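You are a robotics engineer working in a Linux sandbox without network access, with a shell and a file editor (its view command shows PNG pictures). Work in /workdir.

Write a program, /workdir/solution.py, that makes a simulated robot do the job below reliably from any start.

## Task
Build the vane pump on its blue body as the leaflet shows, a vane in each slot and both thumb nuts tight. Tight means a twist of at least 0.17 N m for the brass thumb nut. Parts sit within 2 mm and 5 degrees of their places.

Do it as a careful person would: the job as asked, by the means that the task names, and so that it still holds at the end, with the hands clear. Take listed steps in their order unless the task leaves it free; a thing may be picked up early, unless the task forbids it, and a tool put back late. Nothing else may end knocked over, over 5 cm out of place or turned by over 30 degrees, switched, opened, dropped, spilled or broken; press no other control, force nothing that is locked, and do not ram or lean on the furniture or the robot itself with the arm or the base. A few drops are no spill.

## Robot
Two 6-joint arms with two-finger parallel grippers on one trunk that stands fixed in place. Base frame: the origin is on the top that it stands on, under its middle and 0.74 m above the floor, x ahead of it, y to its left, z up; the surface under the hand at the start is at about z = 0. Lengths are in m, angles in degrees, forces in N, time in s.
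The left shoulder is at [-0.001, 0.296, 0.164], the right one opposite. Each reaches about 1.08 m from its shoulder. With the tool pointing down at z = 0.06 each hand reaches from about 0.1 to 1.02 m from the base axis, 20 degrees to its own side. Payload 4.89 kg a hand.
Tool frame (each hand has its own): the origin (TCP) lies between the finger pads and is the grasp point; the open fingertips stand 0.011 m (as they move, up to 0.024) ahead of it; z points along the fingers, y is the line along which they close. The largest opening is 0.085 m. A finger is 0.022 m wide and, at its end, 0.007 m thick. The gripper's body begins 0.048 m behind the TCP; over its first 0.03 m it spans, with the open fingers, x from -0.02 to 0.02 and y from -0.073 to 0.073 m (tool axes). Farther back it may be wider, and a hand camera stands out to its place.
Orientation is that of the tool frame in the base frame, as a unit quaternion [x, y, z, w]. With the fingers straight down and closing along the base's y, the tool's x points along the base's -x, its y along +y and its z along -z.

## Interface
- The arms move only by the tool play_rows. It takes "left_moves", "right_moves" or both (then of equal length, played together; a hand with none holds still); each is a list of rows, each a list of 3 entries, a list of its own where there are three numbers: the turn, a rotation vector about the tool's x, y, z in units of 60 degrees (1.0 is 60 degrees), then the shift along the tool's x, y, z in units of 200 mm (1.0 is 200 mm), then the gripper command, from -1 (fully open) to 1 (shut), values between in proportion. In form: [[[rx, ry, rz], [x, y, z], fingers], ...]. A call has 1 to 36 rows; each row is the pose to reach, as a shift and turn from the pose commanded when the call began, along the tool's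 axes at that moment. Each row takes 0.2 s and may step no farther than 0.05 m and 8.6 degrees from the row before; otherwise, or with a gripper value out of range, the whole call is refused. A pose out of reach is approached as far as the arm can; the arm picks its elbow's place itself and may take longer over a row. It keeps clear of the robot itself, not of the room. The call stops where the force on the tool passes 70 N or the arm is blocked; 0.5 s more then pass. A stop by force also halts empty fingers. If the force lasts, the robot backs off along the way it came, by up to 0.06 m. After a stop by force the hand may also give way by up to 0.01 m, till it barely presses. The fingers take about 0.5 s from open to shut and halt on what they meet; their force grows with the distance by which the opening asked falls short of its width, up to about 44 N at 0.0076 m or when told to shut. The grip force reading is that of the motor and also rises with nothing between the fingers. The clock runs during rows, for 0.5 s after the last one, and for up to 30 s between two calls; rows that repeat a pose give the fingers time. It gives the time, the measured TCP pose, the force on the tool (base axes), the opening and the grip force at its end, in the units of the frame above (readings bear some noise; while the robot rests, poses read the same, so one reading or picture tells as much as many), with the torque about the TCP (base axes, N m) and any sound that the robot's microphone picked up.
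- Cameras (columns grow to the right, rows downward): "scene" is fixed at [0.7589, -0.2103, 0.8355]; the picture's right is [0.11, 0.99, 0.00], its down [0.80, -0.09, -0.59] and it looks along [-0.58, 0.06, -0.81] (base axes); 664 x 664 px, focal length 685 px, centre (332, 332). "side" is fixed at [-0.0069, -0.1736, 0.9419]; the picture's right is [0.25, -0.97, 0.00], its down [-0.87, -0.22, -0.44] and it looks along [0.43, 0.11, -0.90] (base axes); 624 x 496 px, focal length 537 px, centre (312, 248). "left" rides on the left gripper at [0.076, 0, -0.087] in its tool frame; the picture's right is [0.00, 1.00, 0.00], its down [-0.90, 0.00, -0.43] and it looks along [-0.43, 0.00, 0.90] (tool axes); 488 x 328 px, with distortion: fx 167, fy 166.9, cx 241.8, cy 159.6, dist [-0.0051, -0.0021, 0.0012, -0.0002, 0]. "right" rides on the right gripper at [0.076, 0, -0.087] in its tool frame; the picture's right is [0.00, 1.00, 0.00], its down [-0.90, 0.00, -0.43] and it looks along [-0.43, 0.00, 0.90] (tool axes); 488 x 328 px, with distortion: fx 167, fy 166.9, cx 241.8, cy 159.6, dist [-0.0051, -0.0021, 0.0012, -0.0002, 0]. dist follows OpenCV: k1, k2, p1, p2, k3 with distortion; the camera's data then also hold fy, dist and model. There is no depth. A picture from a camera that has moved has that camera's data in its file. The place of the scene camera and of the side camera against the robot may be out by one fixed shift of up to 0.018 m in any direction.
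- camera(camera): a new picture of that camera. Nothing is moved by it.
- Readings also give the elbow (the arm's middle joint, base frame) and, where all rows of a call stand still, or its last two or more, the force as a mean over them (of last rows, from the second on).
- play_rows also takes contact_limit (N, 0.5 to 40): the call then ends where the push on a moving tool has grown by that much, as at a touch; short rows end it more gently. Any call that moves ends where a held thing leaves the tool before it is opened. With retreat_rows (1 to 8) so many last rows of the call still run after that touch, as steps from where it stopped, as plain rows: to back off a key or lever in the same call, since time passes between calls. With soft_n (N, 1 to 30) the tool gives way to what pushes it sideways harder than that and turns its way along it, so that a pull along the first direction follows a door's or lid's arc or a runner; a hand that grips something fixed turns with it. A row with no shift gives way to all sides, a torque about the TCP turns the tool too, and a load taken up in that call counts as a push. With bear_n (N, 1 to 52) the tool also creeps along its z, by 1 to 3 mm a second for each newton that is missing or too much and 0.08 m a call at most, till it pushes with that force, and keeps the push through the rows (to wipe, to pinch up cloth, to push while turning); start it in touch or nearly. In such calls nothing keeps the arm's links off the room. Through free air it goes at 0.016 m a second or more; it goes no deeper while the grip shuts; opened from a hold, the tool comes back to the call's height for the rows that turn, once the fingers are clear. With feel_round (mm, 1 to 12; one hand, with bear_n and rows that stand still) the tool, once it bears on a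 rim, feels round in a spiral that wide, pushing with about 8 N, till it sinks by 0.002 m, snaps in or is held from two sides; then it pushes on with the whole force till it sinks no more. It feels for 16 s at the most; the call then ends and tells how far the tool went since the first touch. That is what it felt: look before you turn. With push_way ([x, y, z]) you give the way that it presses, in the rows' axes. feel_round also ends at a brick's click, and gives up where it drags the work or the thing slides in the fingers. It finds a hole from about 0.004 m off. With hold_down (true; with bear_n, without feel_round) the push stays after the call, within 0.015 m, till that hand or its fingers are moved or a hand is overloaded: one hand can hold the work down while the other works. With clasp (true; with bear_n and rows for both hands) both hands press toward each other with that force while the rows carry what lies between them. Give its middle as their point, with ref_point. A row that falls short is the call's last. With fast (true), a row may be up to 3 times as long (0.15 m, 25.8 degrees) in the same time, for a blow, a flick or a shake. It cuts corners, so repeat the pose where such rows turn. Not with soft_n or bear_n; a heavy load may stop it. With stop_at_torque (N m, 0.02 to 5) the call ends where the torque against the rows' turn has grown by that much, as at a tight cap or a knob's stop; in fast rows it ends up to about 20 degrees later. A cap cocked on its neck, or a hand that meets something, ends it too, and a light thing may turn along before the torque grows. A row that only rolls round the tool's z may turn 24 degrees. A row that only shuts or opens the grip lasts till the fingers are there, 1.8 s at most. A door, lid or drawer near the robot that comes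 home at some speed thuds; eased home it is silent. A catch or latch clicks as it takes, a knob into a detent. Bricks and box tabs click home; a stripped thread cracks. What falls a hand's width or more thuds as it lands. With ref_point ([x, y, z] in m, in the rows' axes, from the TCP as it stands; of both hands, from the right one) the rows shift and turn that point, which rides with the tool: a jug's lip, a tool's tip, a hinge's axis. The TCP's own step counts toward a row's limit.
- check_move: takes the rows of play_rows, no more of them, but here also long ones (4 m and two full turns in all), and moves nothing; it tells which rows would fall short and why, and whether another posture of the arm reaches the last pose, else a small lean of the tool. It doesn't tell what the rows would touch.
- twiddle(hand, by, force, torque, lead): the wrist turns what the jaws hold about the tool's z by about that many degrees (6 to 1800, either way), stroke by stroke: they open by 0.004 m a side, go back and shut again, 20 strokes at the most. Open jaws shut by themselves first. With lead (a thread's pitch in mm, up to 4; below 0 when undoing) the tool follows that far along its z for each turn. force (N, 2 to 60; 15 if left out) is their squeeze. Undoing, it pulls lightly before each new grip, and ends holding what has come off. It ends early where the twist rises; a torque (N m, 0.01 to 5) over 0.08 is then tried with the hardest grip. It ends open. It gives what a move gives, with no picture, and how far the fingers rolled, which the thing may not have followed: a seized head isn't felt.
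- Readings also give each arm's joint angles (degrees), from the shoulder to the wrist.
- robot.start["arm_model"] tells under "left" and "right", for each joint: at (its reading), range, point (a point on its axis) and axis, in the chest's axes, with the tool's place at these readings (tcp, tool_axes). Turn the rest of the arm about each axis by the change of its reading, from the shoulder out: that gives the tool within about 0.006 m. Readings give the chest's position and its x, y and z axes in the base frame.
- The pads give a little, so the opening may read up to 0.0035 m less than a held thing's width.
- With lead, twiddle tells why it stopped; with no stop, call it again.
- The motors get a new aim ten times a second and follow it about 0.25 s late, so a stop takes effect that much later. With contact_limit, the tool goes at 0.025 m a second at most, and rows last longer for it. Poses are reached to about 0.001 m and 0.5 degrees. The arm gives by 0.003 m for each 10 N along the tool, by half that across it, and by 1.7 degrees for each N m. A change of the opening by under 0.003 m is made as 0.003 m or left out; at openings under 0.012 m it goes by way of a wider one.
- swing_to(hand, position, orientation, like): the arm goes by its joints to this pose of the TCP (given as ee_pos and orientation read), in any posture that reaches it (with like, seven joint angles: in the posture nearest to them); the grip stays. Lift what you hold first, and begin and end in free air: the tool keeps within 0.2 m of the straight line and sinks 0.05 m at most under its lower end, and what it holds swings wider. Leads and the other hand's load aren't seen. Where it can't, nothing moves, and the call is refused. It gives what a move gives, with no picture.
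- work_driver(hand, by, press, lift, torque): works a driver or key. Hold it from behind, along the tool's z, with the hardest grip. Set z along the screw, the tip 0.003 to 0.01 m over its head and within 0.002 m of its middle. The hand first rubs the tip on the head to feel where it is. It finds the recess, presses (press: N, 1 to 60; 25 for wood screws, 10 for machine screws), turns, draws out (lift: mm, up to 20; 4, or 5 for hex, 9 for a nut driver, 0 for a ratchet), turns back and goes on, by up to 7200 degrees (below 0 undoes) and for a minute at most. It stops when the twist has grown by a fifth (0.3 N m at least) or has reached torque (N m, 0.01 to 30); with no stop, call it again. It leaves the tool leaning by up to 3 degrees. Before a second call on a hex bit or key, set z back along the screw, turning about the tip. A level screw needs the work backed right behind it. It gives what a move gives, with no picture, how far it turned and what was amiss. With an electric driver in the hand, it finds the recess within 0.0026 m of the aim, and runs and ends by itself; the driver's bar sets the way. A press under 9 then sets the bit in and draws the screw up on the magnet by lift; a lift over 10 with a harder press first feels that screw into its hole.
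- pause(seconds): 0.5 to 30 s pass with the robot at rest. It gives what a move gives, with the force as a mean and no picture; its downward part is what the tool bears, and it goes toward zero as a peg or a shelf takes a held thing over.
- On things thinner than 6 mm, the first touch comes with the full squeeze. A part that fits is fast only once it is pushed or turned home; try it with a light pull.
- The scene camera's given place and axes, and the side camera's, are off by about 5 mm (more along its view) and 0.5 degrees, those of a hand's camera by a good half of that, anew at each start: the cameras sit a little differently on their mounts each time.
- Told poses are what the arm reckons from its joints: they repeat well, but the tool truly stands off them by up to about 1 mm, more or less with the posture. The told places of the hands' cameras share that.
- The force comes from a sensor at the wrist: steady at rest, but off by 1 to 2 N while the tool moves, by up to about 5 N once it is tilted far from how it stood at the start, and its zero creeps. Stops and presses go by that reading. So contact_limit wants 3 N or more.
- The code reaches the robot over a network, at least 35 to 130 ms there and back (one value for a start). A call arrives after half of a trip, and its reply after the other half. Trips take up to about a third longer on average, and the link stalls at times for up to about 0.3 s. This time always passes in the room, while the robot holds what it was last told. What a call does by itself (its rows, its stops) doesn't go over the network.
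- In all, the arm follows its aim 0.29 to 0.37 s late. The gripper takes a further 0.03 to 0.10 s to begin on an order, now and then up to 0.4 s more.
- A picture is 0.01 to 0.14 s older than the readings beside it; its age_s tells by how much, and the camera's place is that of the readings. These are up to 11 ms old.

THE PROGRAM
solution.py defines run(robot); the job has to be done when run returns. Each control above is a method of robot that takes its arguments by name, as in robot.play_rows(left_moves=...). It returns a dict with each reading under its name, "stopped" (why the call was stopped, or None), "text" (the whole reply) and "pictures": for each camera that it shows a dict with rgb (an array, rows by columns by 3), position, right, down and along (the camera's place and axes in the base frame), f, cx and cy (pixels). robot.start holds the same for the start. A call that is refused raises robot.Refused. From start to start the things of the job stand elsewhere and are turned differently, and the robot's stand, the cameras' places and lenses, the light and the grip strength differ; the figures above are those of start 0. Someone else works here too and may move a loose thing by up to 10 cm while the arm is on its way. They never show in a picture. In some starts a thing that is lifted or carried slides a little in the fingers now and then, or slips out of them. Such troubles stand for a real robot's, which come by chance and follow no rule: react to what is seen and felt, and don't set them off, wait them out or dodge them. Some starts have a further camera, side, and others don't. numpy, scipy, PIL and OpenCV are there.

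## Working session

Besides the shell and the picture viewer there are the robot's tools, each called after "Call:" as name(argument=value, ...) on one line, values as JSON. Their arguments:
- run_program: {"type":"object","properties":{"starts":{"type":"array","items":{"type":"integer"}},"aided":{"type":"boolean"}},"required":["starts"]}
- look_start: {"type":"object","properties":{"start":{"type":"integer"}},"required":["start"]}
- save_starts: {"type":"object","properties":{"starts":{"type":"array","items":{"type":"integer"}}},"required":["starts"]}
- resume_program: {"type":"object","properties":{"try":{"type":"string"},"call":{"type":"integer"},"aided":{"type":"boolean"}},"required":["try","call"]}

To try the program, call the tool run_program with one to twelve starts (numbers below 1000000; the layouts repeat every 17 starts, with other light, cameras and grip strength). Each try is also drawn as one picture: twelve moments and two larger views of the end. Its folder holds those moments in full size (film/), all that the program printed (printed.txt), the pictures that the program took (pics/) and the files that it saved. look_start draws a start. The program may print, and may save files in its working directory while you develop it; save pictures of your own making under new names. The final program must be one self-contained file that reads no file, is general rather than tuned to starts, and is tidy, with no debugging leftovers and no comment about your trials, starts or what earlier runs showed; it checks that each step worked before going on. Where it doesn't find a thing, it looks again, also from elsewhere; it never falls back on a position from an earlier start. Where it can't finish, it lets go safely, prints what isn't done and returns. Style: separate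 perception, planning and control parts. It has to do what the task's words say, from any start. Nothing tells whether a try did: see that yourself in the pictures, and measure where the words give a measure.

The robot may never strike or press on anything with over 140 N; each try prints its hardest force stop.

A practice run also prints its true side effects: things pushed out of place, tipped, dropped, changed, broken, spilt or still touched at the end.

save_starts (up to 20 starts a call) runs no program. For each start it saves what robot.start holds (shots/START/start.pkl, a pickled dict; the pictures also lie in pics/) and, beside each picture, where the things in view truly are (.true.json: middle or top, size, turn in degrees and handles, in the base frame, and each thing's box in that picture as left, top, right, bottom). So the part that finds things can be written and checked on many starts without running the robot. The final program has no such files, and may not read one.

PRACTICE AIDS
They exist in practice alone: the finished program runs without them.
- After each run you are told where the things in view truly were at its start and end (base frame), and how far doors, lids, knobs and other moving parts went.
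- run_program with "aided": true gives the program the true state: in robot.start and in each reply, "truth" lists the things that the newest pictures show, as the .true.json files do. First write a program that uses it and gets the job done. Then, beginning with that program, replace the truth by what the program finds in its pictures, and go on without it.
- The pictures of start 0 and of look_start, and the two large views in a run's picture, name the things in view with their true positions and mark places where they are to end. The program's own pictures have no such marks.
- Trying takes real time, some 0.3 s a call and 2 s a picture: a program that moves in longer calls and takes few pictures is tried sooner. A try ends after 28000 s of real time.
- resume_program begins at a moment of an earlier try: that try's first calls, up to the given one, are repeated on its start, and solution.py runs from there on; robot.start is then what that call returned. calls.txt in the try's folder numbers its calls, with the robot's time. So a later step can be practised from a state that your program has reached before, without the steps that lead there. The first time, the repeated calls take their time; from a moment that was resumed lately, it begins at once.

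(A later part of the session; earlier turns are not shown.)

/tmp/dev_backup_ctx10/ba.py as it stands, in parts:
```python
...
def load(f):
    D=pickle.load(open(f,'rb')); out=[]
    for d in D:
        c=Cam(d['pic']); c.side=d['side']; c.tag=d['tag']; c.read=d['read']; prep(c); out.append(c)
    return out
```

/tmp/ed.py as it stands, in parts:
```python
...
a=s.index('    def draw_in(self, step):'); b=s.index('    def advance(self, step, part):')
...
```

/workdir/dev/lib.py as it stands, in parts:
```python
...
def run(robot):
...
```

Call:
run_program(starts=[100,101,102,103,104,105,106,107], aided=false)

```text
start 100: the program ran to its end; ended at 1332 s after 698 calls; force stops 0; side effects: none; picture: runs/049_start100/film.png
truly, at the start (base frame, m): pump dowel middle [0.258, -0.112, 0.029], turned 168.0 degrees; pump dowel middle [0.237, -0.205, 0.029], turned 168.0 degrees; hex drive shaft middle [0.248, -0.159, 0.053], turned -102.0 degrees; slotted rotor middle [0.105, 0.121, 0.013], turned 10.0 degrees; carbon vane middle [0.174, -0.093, 0.018], turned -102.0 degrees; carbon vane middle [0.164, -0.14, 0.018], turned -102.0 degrees; carbon vane middle [0.153, -0.187, 0.018], turned -102.0 degrees; carbon vane middle [0.211, -0.101, 0.018], turned -102.0 degrees; carbon vane middle [0.201, -0.148, 0.018], turned -102.0 degrees; carbon vane middle [0.19, -0.195, 0.018], turned -102.0 degrees; black cam ring middle [0.146, 0.273, 0.013], turned 56.0 degrees; pump cover middle [0.365, 0.167, 0.013], turned -131.0 degrees; brass thumb nut middle [0.45, -0.063, 0.011], turned -67.0 degrees; brass thumb nut middle [0.377, 0.057, 0.011], turned -78.0 degrees; vane pump leaflet middle [0.61, 0.088, 0.133], turned -94.0 degrees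; change gear leaflet middle [0.589, -0.585, 0.133], turned -90.0 degrees
truly, at the end (base frame, m): pump dowel middle [0.333, 0.071, 0.05], turned 177.0 degrees; pump dowel middle [0.253, 0.029, 0.05], turned -180.0 degrees; hex drive shaft middle [0.29, 0.055, 0.056], turned -91.0 degrees; slotted rotor middle [0.29, 0.055, 0.053], turned -31.0 degrees; carbon vane middle [0.29, 0.074, 0.053], turned -91.0 degrees; carbon vane middle [0.272, 0.065, 0.053], turned 149.0 degrees; carbon vane middle [0.272, 0.045, 0.053], turned -151.0 degrees; carbon vane middle [0.29, 0.035, 0.053], turned -91.0 degrees; carbon vane middle [0.307, 0.044, 0.053], turned 149.0 degrees; carbon vane middle [0.307, 0.064, 0.053], turned -151.0 degrees; black cam ring middle [0.293, 0.055, 0.053], turned -90.0 degrees; pump cover middle [0.293, 0.055, 0.079], turned -90.0 degrees; brass thumb nut middle [0.306, 0.012, 0.086], turned -59.0 degrees; brass thumb nut middle [0.274, 0.098, 0.086], turned -30.0 degrees; vane holder middle [0.209, -0.15, 0.007], turned -102.0 degrees; vane pump leaflet middle [0.61, 0.088, 0.133], turned -94.0 degrees
vane 2: the stroke toward the shaft was stopped early.
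vane 2: the stroke toward the shaft was stopped early.
The pump is built and both thumb nuts are tight.

start 101: the program ran to its end; ended at 1426 s after 693 calls; force stops 0; side effects: none; picture: runs/049_start101/film.png
truly, at the start (base frame, m): pump dowel middle [0.265, -0.096, 0.029], turned 158.0 degrees; pump dowel middle [0.229, -0.185, 0.029], turned 158.0 degrees; hex drive shaft middle [0.247, -0.141, 0.053], turned -112.0 degrees; slotted rotor middle [0.211, 0.142, 0.013], turned -134.0 degrees; carbon vane middle [0.185, -0.064, 0.018], turned -112.0 degrees; carbon vane middle [0.167, -0.108, 0.018], turned -112.0 degrees; carbon vane middle [0.149, -0.153, 0.018], turned -112.0 degrees; carbon vane middle [0.22, -0.078, 0.018], turned -112.0 degrees; carbon vane middle [0.202, -0.123, 0.018], turned -112.0 degrees; carbon vane middle [0.184, -0.167, 0.018], turned -112.0 degrees; black cam ring middle [0.266, 0.352, 0.013], turned 103.0 degrees; pump cover middle [0.4, 0.155, 0.013], turned -101.0 degrees; brass thumb nut middle [0.375, 0.012, 0.011], turned -134.0 degrees; brass thumb nut middle [0.401, -0.199, 0.011], turned 21.0 degrees; vane pump leaflet middle [0.597, 0.052, 0.133], turned -91.0 degrees; change gear leaflet middle [0.588, -0.585, 0.133], turned -90.0 degrees
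truly, at the end (base frame, m): pump dowel middle [0.333, 0.07, 0.05], turned 180.0 degrees; pump dowel middle [0.253, 0.029, 0.05], turned 180.0 degrees; hex drive shaft middle [0.29, 0.055, 0.056], turned -90.0 degrees; slotted rotor middle [0.29, 0.054, 0.053], turned -90.0 degrees; carbon vane middle [0.29, 0.074, 0.053], turned -90.0 degrees; carbon vane middle [0.272, 0.045, 0.053], turned -150.0 degrees; carbon vane middle [0.29, 0.035, 0.053], turned -90.0 degrees; carbon vane middle [0.306, 0.064, 0.053], turned -150.0 degrees; black cam ring middle [0.293, 0.055, 0.053], turned -90.0 degrees; pump cover middle [0.293, 0.055, 0.079], turned -90.0 degrees; brass thumb nut middle [0.306, 0.012, 0.086], turned -140.0 degrees; brass thumb nut middle [0.274, 0.098, 0.086], turned 69.0 degrees; vane holder middle [0.21, -0.126, 0.007], turned -112.0 degrees; vane pump leaflet middle [0.597, 0.052, 0.133], turned -91.0 degrees
vane 2: the stroke toward the shaft was stopped early.
The pump is built and both thumb nuts are tight.

start 102: the program ran to its end; ended at 1434 s after 683 calls; force stops 0; side effects: none; picture: runs/049_start102/film.png
truly, at the start (base frame, m): pump dowel middle [0.374, -0.203, 0.029], turned 159.0 degrees; pump dowel middle [0.34, -0.293, 0.029], turned 159.0 degrees; hex drive shaft middle [0.357, -0.248, 0.053], turned -111.0 degrees; slotted rotor middle [0.313, 0.189, 0.013], turned 164.0 degrees; carbon vane middle [0.294, -0.173, 0.018], turned -111.0 degrees; carbon vane middle [0.277, -0.218, 0.018], turned -111.0 degrees; carbon vane middle [0.26, -0.263, 0.018], turned -111.0 degrees; carbon vane middle [0.329, -0.186, 0.018], turned -111.0 degrees; carbon vane middle [0.312, -0.231, 0.018], turned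 -111.0 degrees; carbon vane middle [0.295, -0.276, 0.018], turned -111.0 degrees; black cam ring middle [0.153, 0.052, 0.013], turned 166.0 degrees; pump cover middle [0.419, 0.072, 0.013], turned 28.0 degrees; brass thumb nut middle [0.299, 0.094, 0.011], turned -134.0 degrees; brass thumb nut middle [0.256, -0.362, 0.011], turned -28.0 degrees; vane pump leaflet middle [0.628, -0.084, 0.133], turned -89.0 degrees; bright steel gear middle [0.35, -0.44, 0.006], turned -91.0 degrees
truly, at the end (base frame, m): pump dowel middle [0.333, -0.029, 0.05], turned 150.0 degrees; pump dowel middle [0.253, -0.071, 0.05], turned 150.0 degrees; hex drive shaft middle [0.29, -0.045, 0.056], turned -90.0 degrees; slotted rotor middle [0.29, -0.045, 0.053], turned 150.0 degrees; carbon vane middle [0.29, -0.026, 0.053], turned -90.0 degrees; carbon vane middle [0.272, -0.035, 0.053], turned 150.0 degrees; carbon vane middle [0.273, -0.055, 0.053], turned -150.0 degrees; carbon vane middle [0.29, -0.065, 0.053], turned -90.0 degrees; carbon vane middle [0.307, -0.055, 0.053], turned 150.0 degrees; carbon vane middle [0.307, -0.036, 0.053], turned -150.0 degrees; black cam ring middle [0.293, -0.045, 0.053], turned -90.0 degrees; pump cover middle [0.293, -0.045, 0.079], turned -90.0 degrees; brass thumb nut middle [0.306, -0.088, 0.086], turned -180.0 degrees; brass thumb nut middle [0.274, -0.002, 0.086], turned -37.0 degrees; vane holder middle [0.32, -0.234, 0.007], turned -111.0 degrees; vane pump leaflet middle [0.628, -0.084, 0.133], turned -89.0 degrees
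vane 2: the stroke toward the shaft was stopped early.
The pump is built and both thumb nuts are tight.

start 103: the program ran to its end; ended at 1544 s after 777 calls; force stops 0; side effects: none; picture: runs/049_start103/film.png
truly, at the start (base frame, m): pump dowel middle [0.357, -0.162, 0.029], turned 174.0 degrees; pump dowel middle [0.348, -0.257, 0.029], turned 174.0 degrees; hex drive shaft middle [0.353, -0.209, 0.053], turned -96.0 degrees; slotted rotor middle [0.181, 0.24, 0.013], turned 112.0 degrees; carbon vane middle [0.272, -0.153, 0.018], turned -96.0 degrees; carbon vane middle [0.267, -0.2, 0.018], turned -96.0 degrees; carbon vane middle [0.262, -0.248, 0.018], turned -96.0 degrees; carbon vane middle [0.31, -0.157, 0.018], turned -96.0 degrees; carbon vane middle [0.305, -0.204, 0.018], turned -96.0 degrees; carbon vane middle [0.3, -0.252, 0.018], turned -96.0 degrees; black cam ring middle [0.28, 0.082, 0.013], turned -87.0 degrees; pump cover middle [0.413, 0.153, 0.013], turned -105.0 degrees; brass thumb nut middle [0.243, -0.322, 0.011], turned -144.0 degrees; brass thumb nut middle [0.464, -0.133, 0.011], turned 158.0 degrees; vane pump leaflet middle [0.607, -0.061, 0.133], turned -88.0 degrees; change gear leaflet middle [0.589, -0.685, 0.133], turned -90.0 degrees
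truly, at the end (base frame, m): pump dowel middle [0.333, -0.029, 0.05], turned 150.0 degrees; pump dowel middle [0.253, -0.071, 0.05], turned 150.0 degrees; hex drive shaft middle [0.29, -0.045, 0.056], turned -91.0 degrees; slotted rotor middle [0.29, -0.046, 0.053], turned 89.0 degrees; carbon vane middle [0.29, -0.026, 0.053], turned -91.0 degrees; carbon vane middle [0.272, -0.035, 0.053], turned 150.0 degrees; carbon vane middle [0.272, -0.055, 0.053], turned -151.0 degrees; carbon vane middle [0.289, -0.065, 0.053], turned -91.0 degrees; carbon vane middle [0.306, -0.055, 0.053], turned 149.0 degrees; carbon vane middle [0.306, -0.036, 0.053], turned -151.0 degrees; black cam ring middle [0.293, -0.045, 0.053], turned -90.0 degrees; pump cover middle [0.293, -0.045, 0.079], turned -90.0 degrees; brass thumb nut middle [0.306, -0.088, 0.086], turned -152.0 degrees; brass thumb nut middle [0.274, -0.002, 0.086], turned 99.0 degrees; vane holder middle [0.313, -0.205, 0.007], turned -96.0 degrees; vane pump leaflet middle [0.607, -0.061, 0.133], turned -88.0 degrees
cam ring: the part slipped from the fingers.
rotor: the part slipped from the fingers.
thumb nut 2: the thumb nut isn't between the fingers.
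The pump is built and both thumb nuts are tight.

start 104: the program ran to its end; ended at 1329 s after 688 calls; force stops 0; side effects: none; picture: runs/049_start104/film.png
truly, at the start (base frame, m): pump dowel middle [0.259, 0.056, 0.029], turned 176.0 degrees; pump dowel middle [0.253, -0.04, 0.029], turned 176.0 degrees; hex drive shaft middle [0.256, 0.008, 0.053], turned -94.0 degrees; slotted rotor middle [0.243, 0.382, 0.013], turned -117.0 degrees; carbon vane middle [0.173, 0.062, 0.018], turned -94.0 degrees; carbon vane middle [0.17, 0.014, 0.018], turned -94.0 degrees; carbon vane middle [0.167, -0.034, 0.018], turned -94.0 degrees; carbon vane middle [0.211, 0.06, 0.018], turned -94.0 degrees; carbon vane middle [0.208, 0.012, 0.018], turned -94.0 degrees; carbon vane middle [0.205, -0.036, 0.018], turned -94.0 degrees; black cam ring middle [0.057, 0.161, 0.013], turned 45.0 degrees; pump cover middle [0.395, 0.309, 0.013], turned -149.0 degrees; brass thumb nut middle [0.383, 0.195, 0.011], turned -47.0 degrees; brass thumb nut middle [0.434, -0.053, 0.011], turned -8.0 degrees; vane pump leaflet middle [0.61, 0.197, 0.133], turned -84.0 degrees; vane holder middle [0.216, 0.011, 0.007], turned -94.0 degrees
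truly, at the end (base frame, m): pump dowel middle [0.333, 0.17, 0.05], turned 180.0 degrees; pump dowel middle [0.253, 0.129, 0.05], turned 180.0 degrees; hex drive shaft middle [0.29, 0.155, 0.056], turned -91.0 degrees; slotted rotor middle [0.29, 0.155, 0.053], turned -151.0 degrees; carbon vane middle [0.29, 0.174, 0.053], turned -91.0 degrees; carbon vane middle [0.272, 0.165, 0.053], turned 150.0 degrees; carbon vane middle [0.273, 0.145, 0.053], turned -151.0 degrees; carbon vane middle [0.29, 0.135, 0.053], turned -91.0 degrees; carbon vane middle [0.307, 0.145, 0.053], turned 149.0 degrees; carbon vane middle [0.307, 0.164, 0.053], turned -151.0 degrees; black cam ring middle [0.293, 0.155, 0.053], turned -90.0 degrees; pump cover middle [0.293, 0.155, 0.079], turned -90.0 degrees; brass thumb nut middle [0.275, 0.198, 0.086], turned 17.0 degrees; brass thumb nut middle [0.306, 0.112, 0.086], turned 49.0 degrees; vane holder middle [0.216, 0.011, 0.007], turned -94.0 degrees; vane pump leaflet middle [0.61, 0.197, 0.133], turned -84.0 degrees
The pump is built and both thumb nuts are tight.

start 105: the program ran to its end; ended at 1676 s after 912 calls; force stops 0; side effects: none; picture: runs/049_start105/film.png
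truly, at the start (base frame, m): pump dowel middle [0.288, 0.358, 0.029], turned 157.0 degrees; pump dowel middle [0.251, 0.269, 0.029], turned 157.0 degrees; hex drive shaft middle [0.269, 0.314, 0.053], turned -113.0 degrees; slotted rotor middle [0.167, 0.891, 0.013], turned 115.0 degrees; carbon vane middle [0.209, 0.391, 0.018], turned -113.0 degrees; carbon vane middle [0.19, 0.347, 0.018], turned -113.0 degrees; carbon vane middle [0.172, 0.303, 0.018], turned -113.0 degrees; carbon vane middle [0.244, 0.377, 0.018], turned -113.0 degrees; carbon vane middle [0.225, 0.332, 0.018], turned -113.0 degrees; carbon vane middle [0.206, 0.288, 0.018], turned -113.0 degrees; black cam ring middle [0.05, 0.663, 0.013], turned 64.0 degrees; pump cover middle [0.376, 0.775, 0.013], turned -67.0 degrees; brass thumb nut middle [0.224, 0.653, 0.011], turned -42.0 degrees; brass thumb nut middle [0.374, 0.554, 0.011], turned -36.0 degrees; change gear leaflet middle [0.589, -0.085, 0.133], turned -90.0 degrees; brown fiber gear middle [0.35, 0.07, 0.006], turned -88.0 degrees
truly, at the end (base frame, m): pump dowel middle [0.333, 0.57, 0.05], turned 180.0 degrees; pump dowel middle [0.253, 0.529, 0.05], turned 180.0 degrees; hex drive shaft middle [0.29, 0.555, 0.056], turned -30.0 degrees; slotted rotor middle [0.29, 0.554, 0.053], turned 90.0 degrees; carbon vane middle [0.29, 0.574, 0.053], turned -90.0 degrees; carbon vane middle [0.273, 0.545, 0.053], turned -150.0 degrees; carbon vane middle [0.307, 0.545, 0.053], turned 150.0 degrees; carbon vane middle [0.306, 0.564, 0.053], turned -150.0 degrees; black cam ring middle [0.293, 0.555, 0.053], turned -90.0 degrees; pump cover middle [0.293, 0.555, 0.079], turned -90.0 degrees; brass thumb nut middle [0.306, 0.512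, 0.086], turned -86.0 degrees; brass thumb nut middle [0.275, 0.598, 0.086], turned 15.0 degrees; vane holder middle [0.233, 0.329, 0.007], turned -113.0 degrees; vane pump leaflet middle [0.628, 0.604, 0.133], turned -88.0 degrees
The pump is built and both thumb nuts are tight.

start 106: the program ran to its end; ended at 1307 s after 674 calls; force stops 0; side effects: none; picture: runs/049_start106/film.png
truly, at the start (base frame, m): pump dowel middle [0.373, -0.087, 0.029], turned -174.0 degrees; pump dowel middle [0.383, -0.182, 0.029], turned -174.0 degrees; hex drive shaft middle [0.378, -0.134, 0.053], turned -84.0 degrees; slotted rotor middle [0.182, 0.321, 0.013], turned 159.0 degrees; carbon vane middle [0.288, -0.096, 0.018], turned -84.0 degrees; carbon vane middle [0.293, -0.144, 0.018], turned -84.0 degrees; carbon vane middle [0.298, -0.191, 0.018], turned -84.0 degrees; carbon vane middle [0.325, -0.092, 0.018], turned -84.0 degrees; carbon vane middle [0.331, -0.14, 0.018], turned -84.0 degrees; carbon vane middle [0.336, -0.187, 0.018], turned -84.0 degrees; black cam ring middle [0.126, 0.113, 0.013], turned -77.0 degrees; pump cover middle [0.352, 0.152, 0.013], turned -124.0 degrees; brass thumb nut middle [0.231, -0.175, 0.011], turned 26.0 degrees; brass thumb nut middle [0.447, -0.227, 0.011], turned 127.0 degrees; vane pump leaflet middle [0.579, 0.035, 0.133], turned -91.0 degrees; change gear leaflet middle [0.539, -0.635, 0.133], turned -90.0 degrees
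truly, at the end (base frame, m): pump dowel middle [0.283, 0.021, 0.05], turned -180.0 degrees; pump dowel middle [0.203, -0.021, 0.05], turned 180.0 degrees; hex drive shaft middle [0.24, 0.005, 0.056], turned -30.0 degrees; slotted rotor middle [0.24, 0.005, 0.053], turned 90.0 degrees; carbon vane middle [0.24, 0.024, 0.053], turned -90.0 degrees; carbon vane middle [0.222, 0.015, 0.053], turned 150.0 degrees; carbon vane middle [0.222, -0.005, 0.053], turned -150.0 degrees; carbon vane middle [0.239, -0.015, 0.053], turned -90.0 degrees; carbon vane middle [0.256, -0.005, 0.053], turned 150.0 degrees; carbon vane middle [0.256, 0.014, 0.053], turned -150.0 degrees; black cam ring middle [0.243, 0.005, 0.053], turned -90.0 degrees; pump cover middle [0.243, 0.005, 0.079], turned -90.0 degrees; brass thumb nut middle [0.224, 0.048, 0.086], turned 43.0 degrees; brass thumb nut middle [0.256, -0.038, 0.086], turned 139.0 degrees; vane holder middle [0.338, -0.139, 0.007], turned -84.0 degrees; vane pump leaflet middle [0.579, 0.035, 0.133], turned -91.0 degrees
The pump is built and both thumb nuts are tight.

start 107: the program ran to its end; ended at 1411 s after 689 calls; force stops 0; side effects: none; picture: runs/049_start107/film.png
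truly, at the start (base frame, m): pump dowel middle [0.287, -0.086, 0.029], turned -172.0 degrees; pump dowel middle [0.301, -0.181, 0.029], turned -172.0 degrees; hex drive shaft middle [0.294, -0.133, 0.053], turned -82.0 degrees; slotted rotor middle [0.182, 0.287, 0.013], turned -169.0 degrees; carbon vane middle [0.202, -0.098, 0.018], turned -82.0 degrees; carbon vane middle [0.209, -0.146, 0.018], turned -82.0 degrees; carbon vane middle [0.215, -0.193, 0.018], turned -82.0 degrees; carbon vane middle [0.24, -0.093, 0.018], turned -82.0 degrees; carbon vane middle [0.246, -0.14, 0.018], turned -82.0 degrees; carbon vane middle [0.253, -0.188, 0.018], turned -82.0 degrees; black cam ring middle [0.153, 0.033, 0.013], turned -119.0 degrees; pump cover middle [0.34, 0.249, 0.013], turned 109.0 degrees; brass thumb nut middle [0.384, 0.019, 0.011], turned -103.0 degrees; brass thumb nut middle [0.311, -0.268, 0.011], turned -124.0 degrees; vane pump leaflet middle [0.596, 0.08, 0.133], turned -92.0 degrees; bright steel gear middle [0.35, -0.34, 0.006], turned -91.0 degrees
truly, at the end (base frame, m): pump dowel middle [0.333, 0.071, 0.05], turned -180.0 degrees; pump dowel middle [0.253, 0.029, 0.05], turned -180.0 degrees; hex drive shaft middle [0.29, 0.055, 0.056], turned -90.0 degrees; slotted rotor middle [0.29, 0.055, 0.053], turned -150.0 degrees; carbon vane middle [0.29, 0.035, 0.053], turned -90.0 degrees; carbon vane middle [0.307, 0.045, 0.053], turned 150.0 degrees; carbon vane middle [0.306, 0.065, 0.053], turned -150.0 degrees; black cam ring middle [0.293, 0.055, 0.053], turned -90.0 degrees; pump cover middle [0.293, 0.055, 0.079], turned -90.0 degrees; brass thumb nut middle [0.306, 0.012, 0.086], turned -84.0 degrees; brass thumb nut middle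 [0.274, 0.098, 0.086], turned -72.0 degrees; vane holder middle [0.254, -0.139, 0.007], turned -82.0 degrees; vane pump leaflet middle [0.596, 0.08, 0.133], turned -92.0 degrees
The pump is built and both thumb nuts are tight.
```

```bash
cd /workdir/runs && ls -d 049_* && ls 049_start107 049_start107/film && ls 049_start107/pics | grep png | tr '\n' ' ' && grep -c . 049_start107/calls.txt && cmp 049_start107/solution.py ../solution.py && echo same
```

```text
049_start100
049_start101
049_start102
049_start103
049_start104
049_start105
049_start106
049_start107
049_start107:
calls.txt
film
film.png
pics
printed.txt
solution.py

049_start107/film:
00_0s.png
01_39s.png
02_91s.png
03_161s.png
04_224s.png
05_308s.png
06_475s.png
07_651s.png
08_803s.png
09_939s.png
10_1207s.png
11_1411s.png
000_left.png 000_right.png 000_scene.png 000_side.png 001_left.png 002_right.png 016_left.png 019_left.png 023_left.png 026_left.png 029_left.png 035_left.png 038_left.png 042_left.png 045_left.png 048_left.png 054_left.png 060_left.png 063_left.png 067_left.png 070_left.png 074_left.png 077_left.png 088_right.png 091_right.png 095_right.png 098_right.png 101_right.png 104_right.png 109_right.png 112_right.png 179_right.png 183_right.png 185_right.png 251_right.png 255_right.png 281_right.png 284_right.png 286_right.png 289_right.png 295_right.png 313_right.png 317_right.png 319_right.png 323_right.png 328_right.png 346_right.png 350_right.png 352_right.png 377_right.png 381_right.png 383_right.png 409_right.png 413_right.png 415_right.png 439_right.png 443_right.png 445_right.png 469_right.png 474_right.png 476_right.png 500_right.png 504_right.png 506_right.png 530_right.png 638_right.png 640_right.png 643_right.png 649_right.png 668_right.png 672_right.png 674_right.png 677_right.png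 682_right.png 707_right.png 712_right.png 714_right.png 717_right.png 722_right.png 747_right.png 689
same
```

View /workdir/runs/049_start107/film.png

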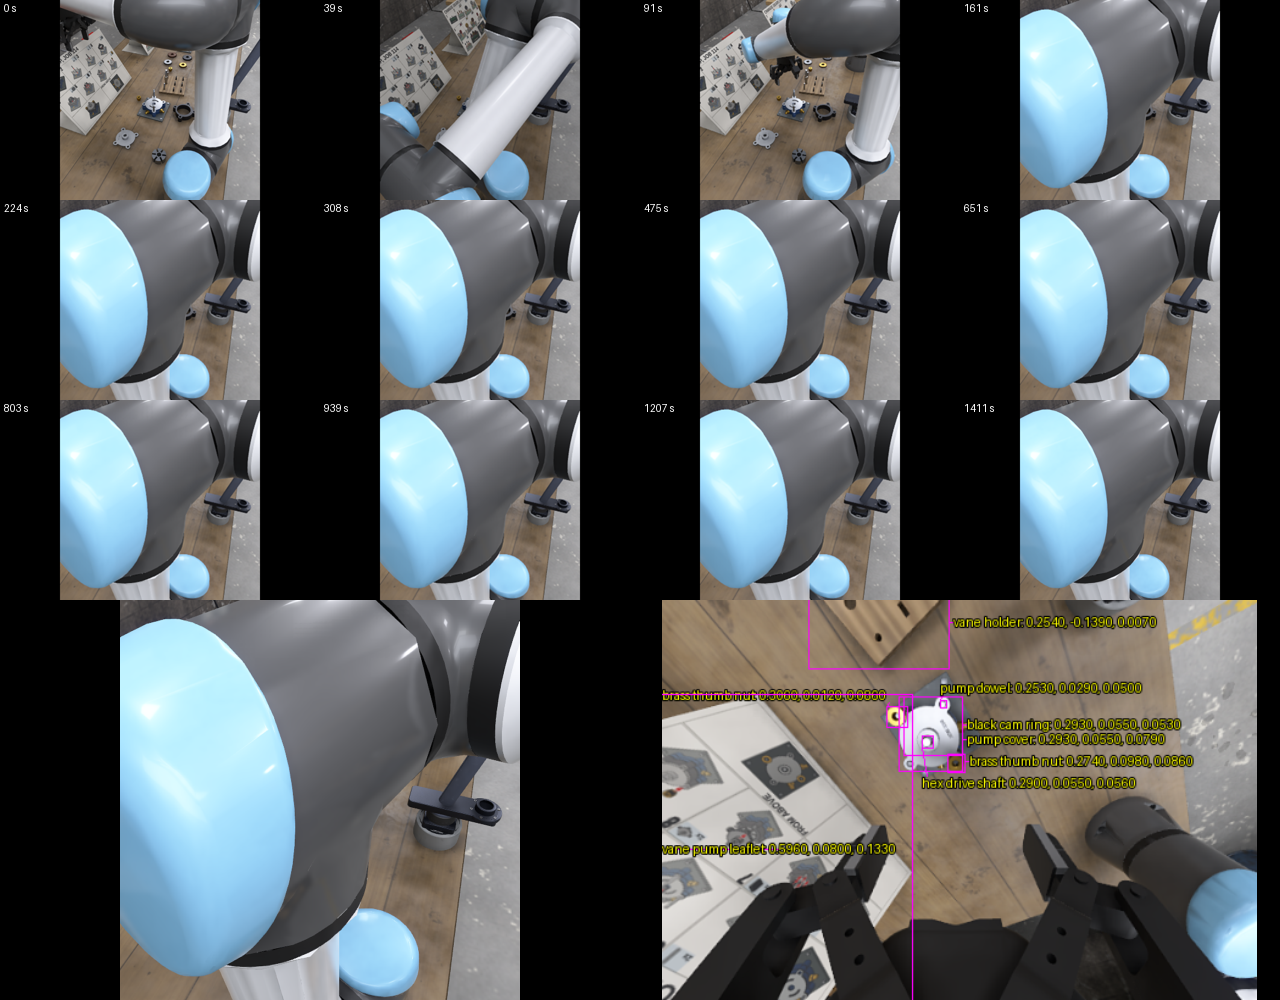

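```bash
cd /workdir/dev && cat > chk.py <<'EOF'
import sys, glob, json, cv2, numpy as np, os
def crops(run, body):
    pics = sorted(glob.glob(f'/workdir/runs/{run}/pics/*_[lr]*.png'))
    nums = [int(os.path.basename(p).split('_')[0]) for p in pics]
    gaps = [(nums[i + 1] - nums[i], i) for i in range(len(nums) - 1)]
    i = max(gaps)[1]
    out = []
    for p in pics[i:i + 2]:
        c = json.load(open(p[:-4] + '.json'))
        d = np.array([*body, 0.066]) - c['position']
        z = d @ c['along']
        u, v = c['cx'] + c['f'] * (d @ c['right']) / z, c['cy'] + c['f'] * (d @ c['down']) / z
        h = max(20, c['f'] * 0.055 / max(z, .03))
        M = np.array([[150 / h, 0, 150 - u * 150 / h], [0, 150 / h, 150 - v * 150 / h]])
        im = cv2.warpAffine(cv2.imread(p), M, (300, 300), flags=cv2.INTER_CUBIC)
        im = (255 * (im / 255.) ** 0.65).astype(np.uint8)
        cv2.putText(im, run[4:] + ' ' + os.path.basename(p)[:3], (4, 16), 0, 0.5, (0, 255, 255), 1)
        out.append(im)
    print(run, nums[i], nums[i + 1])
    return np.vstack(out[:1])
items = [a.split(':') for a in sys.argv[2:]]
ims = [crops(r, [float(x) for x in b.split(',')]) for r, b in items]
while len(ims) % 4: ims.append(np.zeros_like(ims[0]))
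cv2.imwrite(sys.argv[1], np.vstack([np.hstack(ims[k:k + 4]) for k in range(0, len(ims), 4)]))
EOF
python chk.py /tmp/vanes049.png 049_start100:.29,.055 049_start101:.29,.055 049_start102:.29,-.045 049_start103:.29,-.045 049_start104:.29,.155 049_start105:.29,.555 049_start106:.24,.005 049_start107:.29,.055
```

```text
049_start100 525 631
049_start101 531 639
049_start102 521 624
049_start103 576 685
049_start104 529 634
049_start105 739 851
049_start106 522 622
049_start107 530 638
```

View /tmp/vanes049.png

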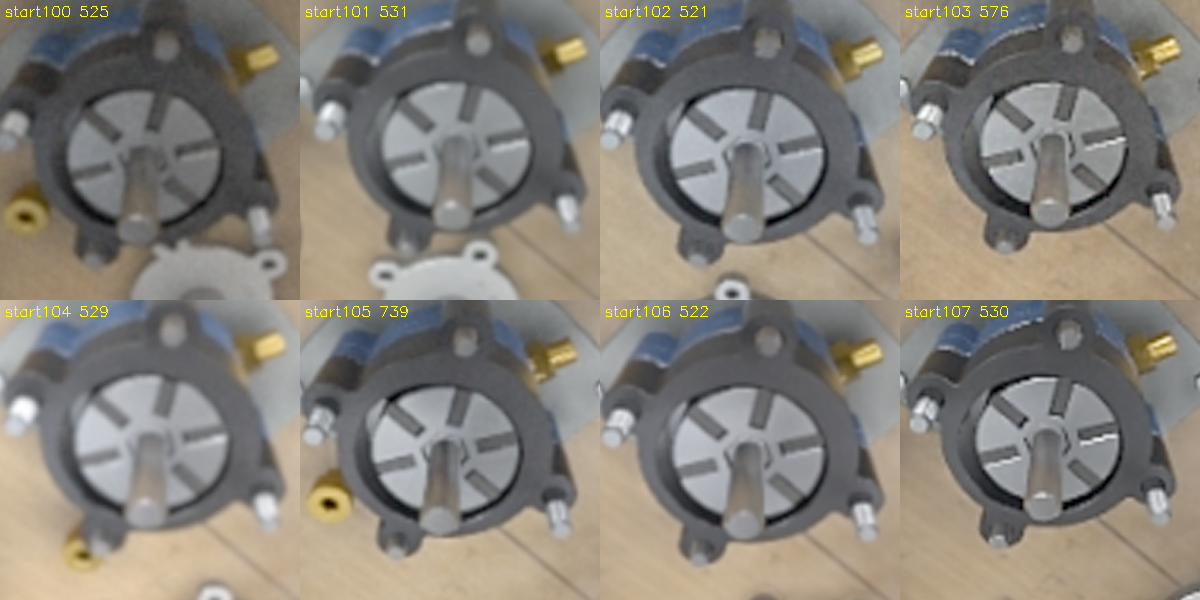

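```bash
cd /workdir/dev && sed -e 's/for p in pics\[i:i + 2\]:/for p in [pics[i - int(os.environ.get("BACK", 0))]]:/' chk.py > chk2.py && for b in 3 6; do BACK=$b python chk2.py /tmp/vb$b.png 049_start101:.29,.055 049_start105:.29,.555 049_start107:.29,.055 049_start100:.29,.055 >/dev/null; done; python -c "
import cv2,numpy as np
cv2.imwrite('/tmp/vb.png',np.vstack([cv2.imread('/tmp/vb3.png'),cv2.imread('/tmp/vb6.png')]))"
```

```text
(no output)
```

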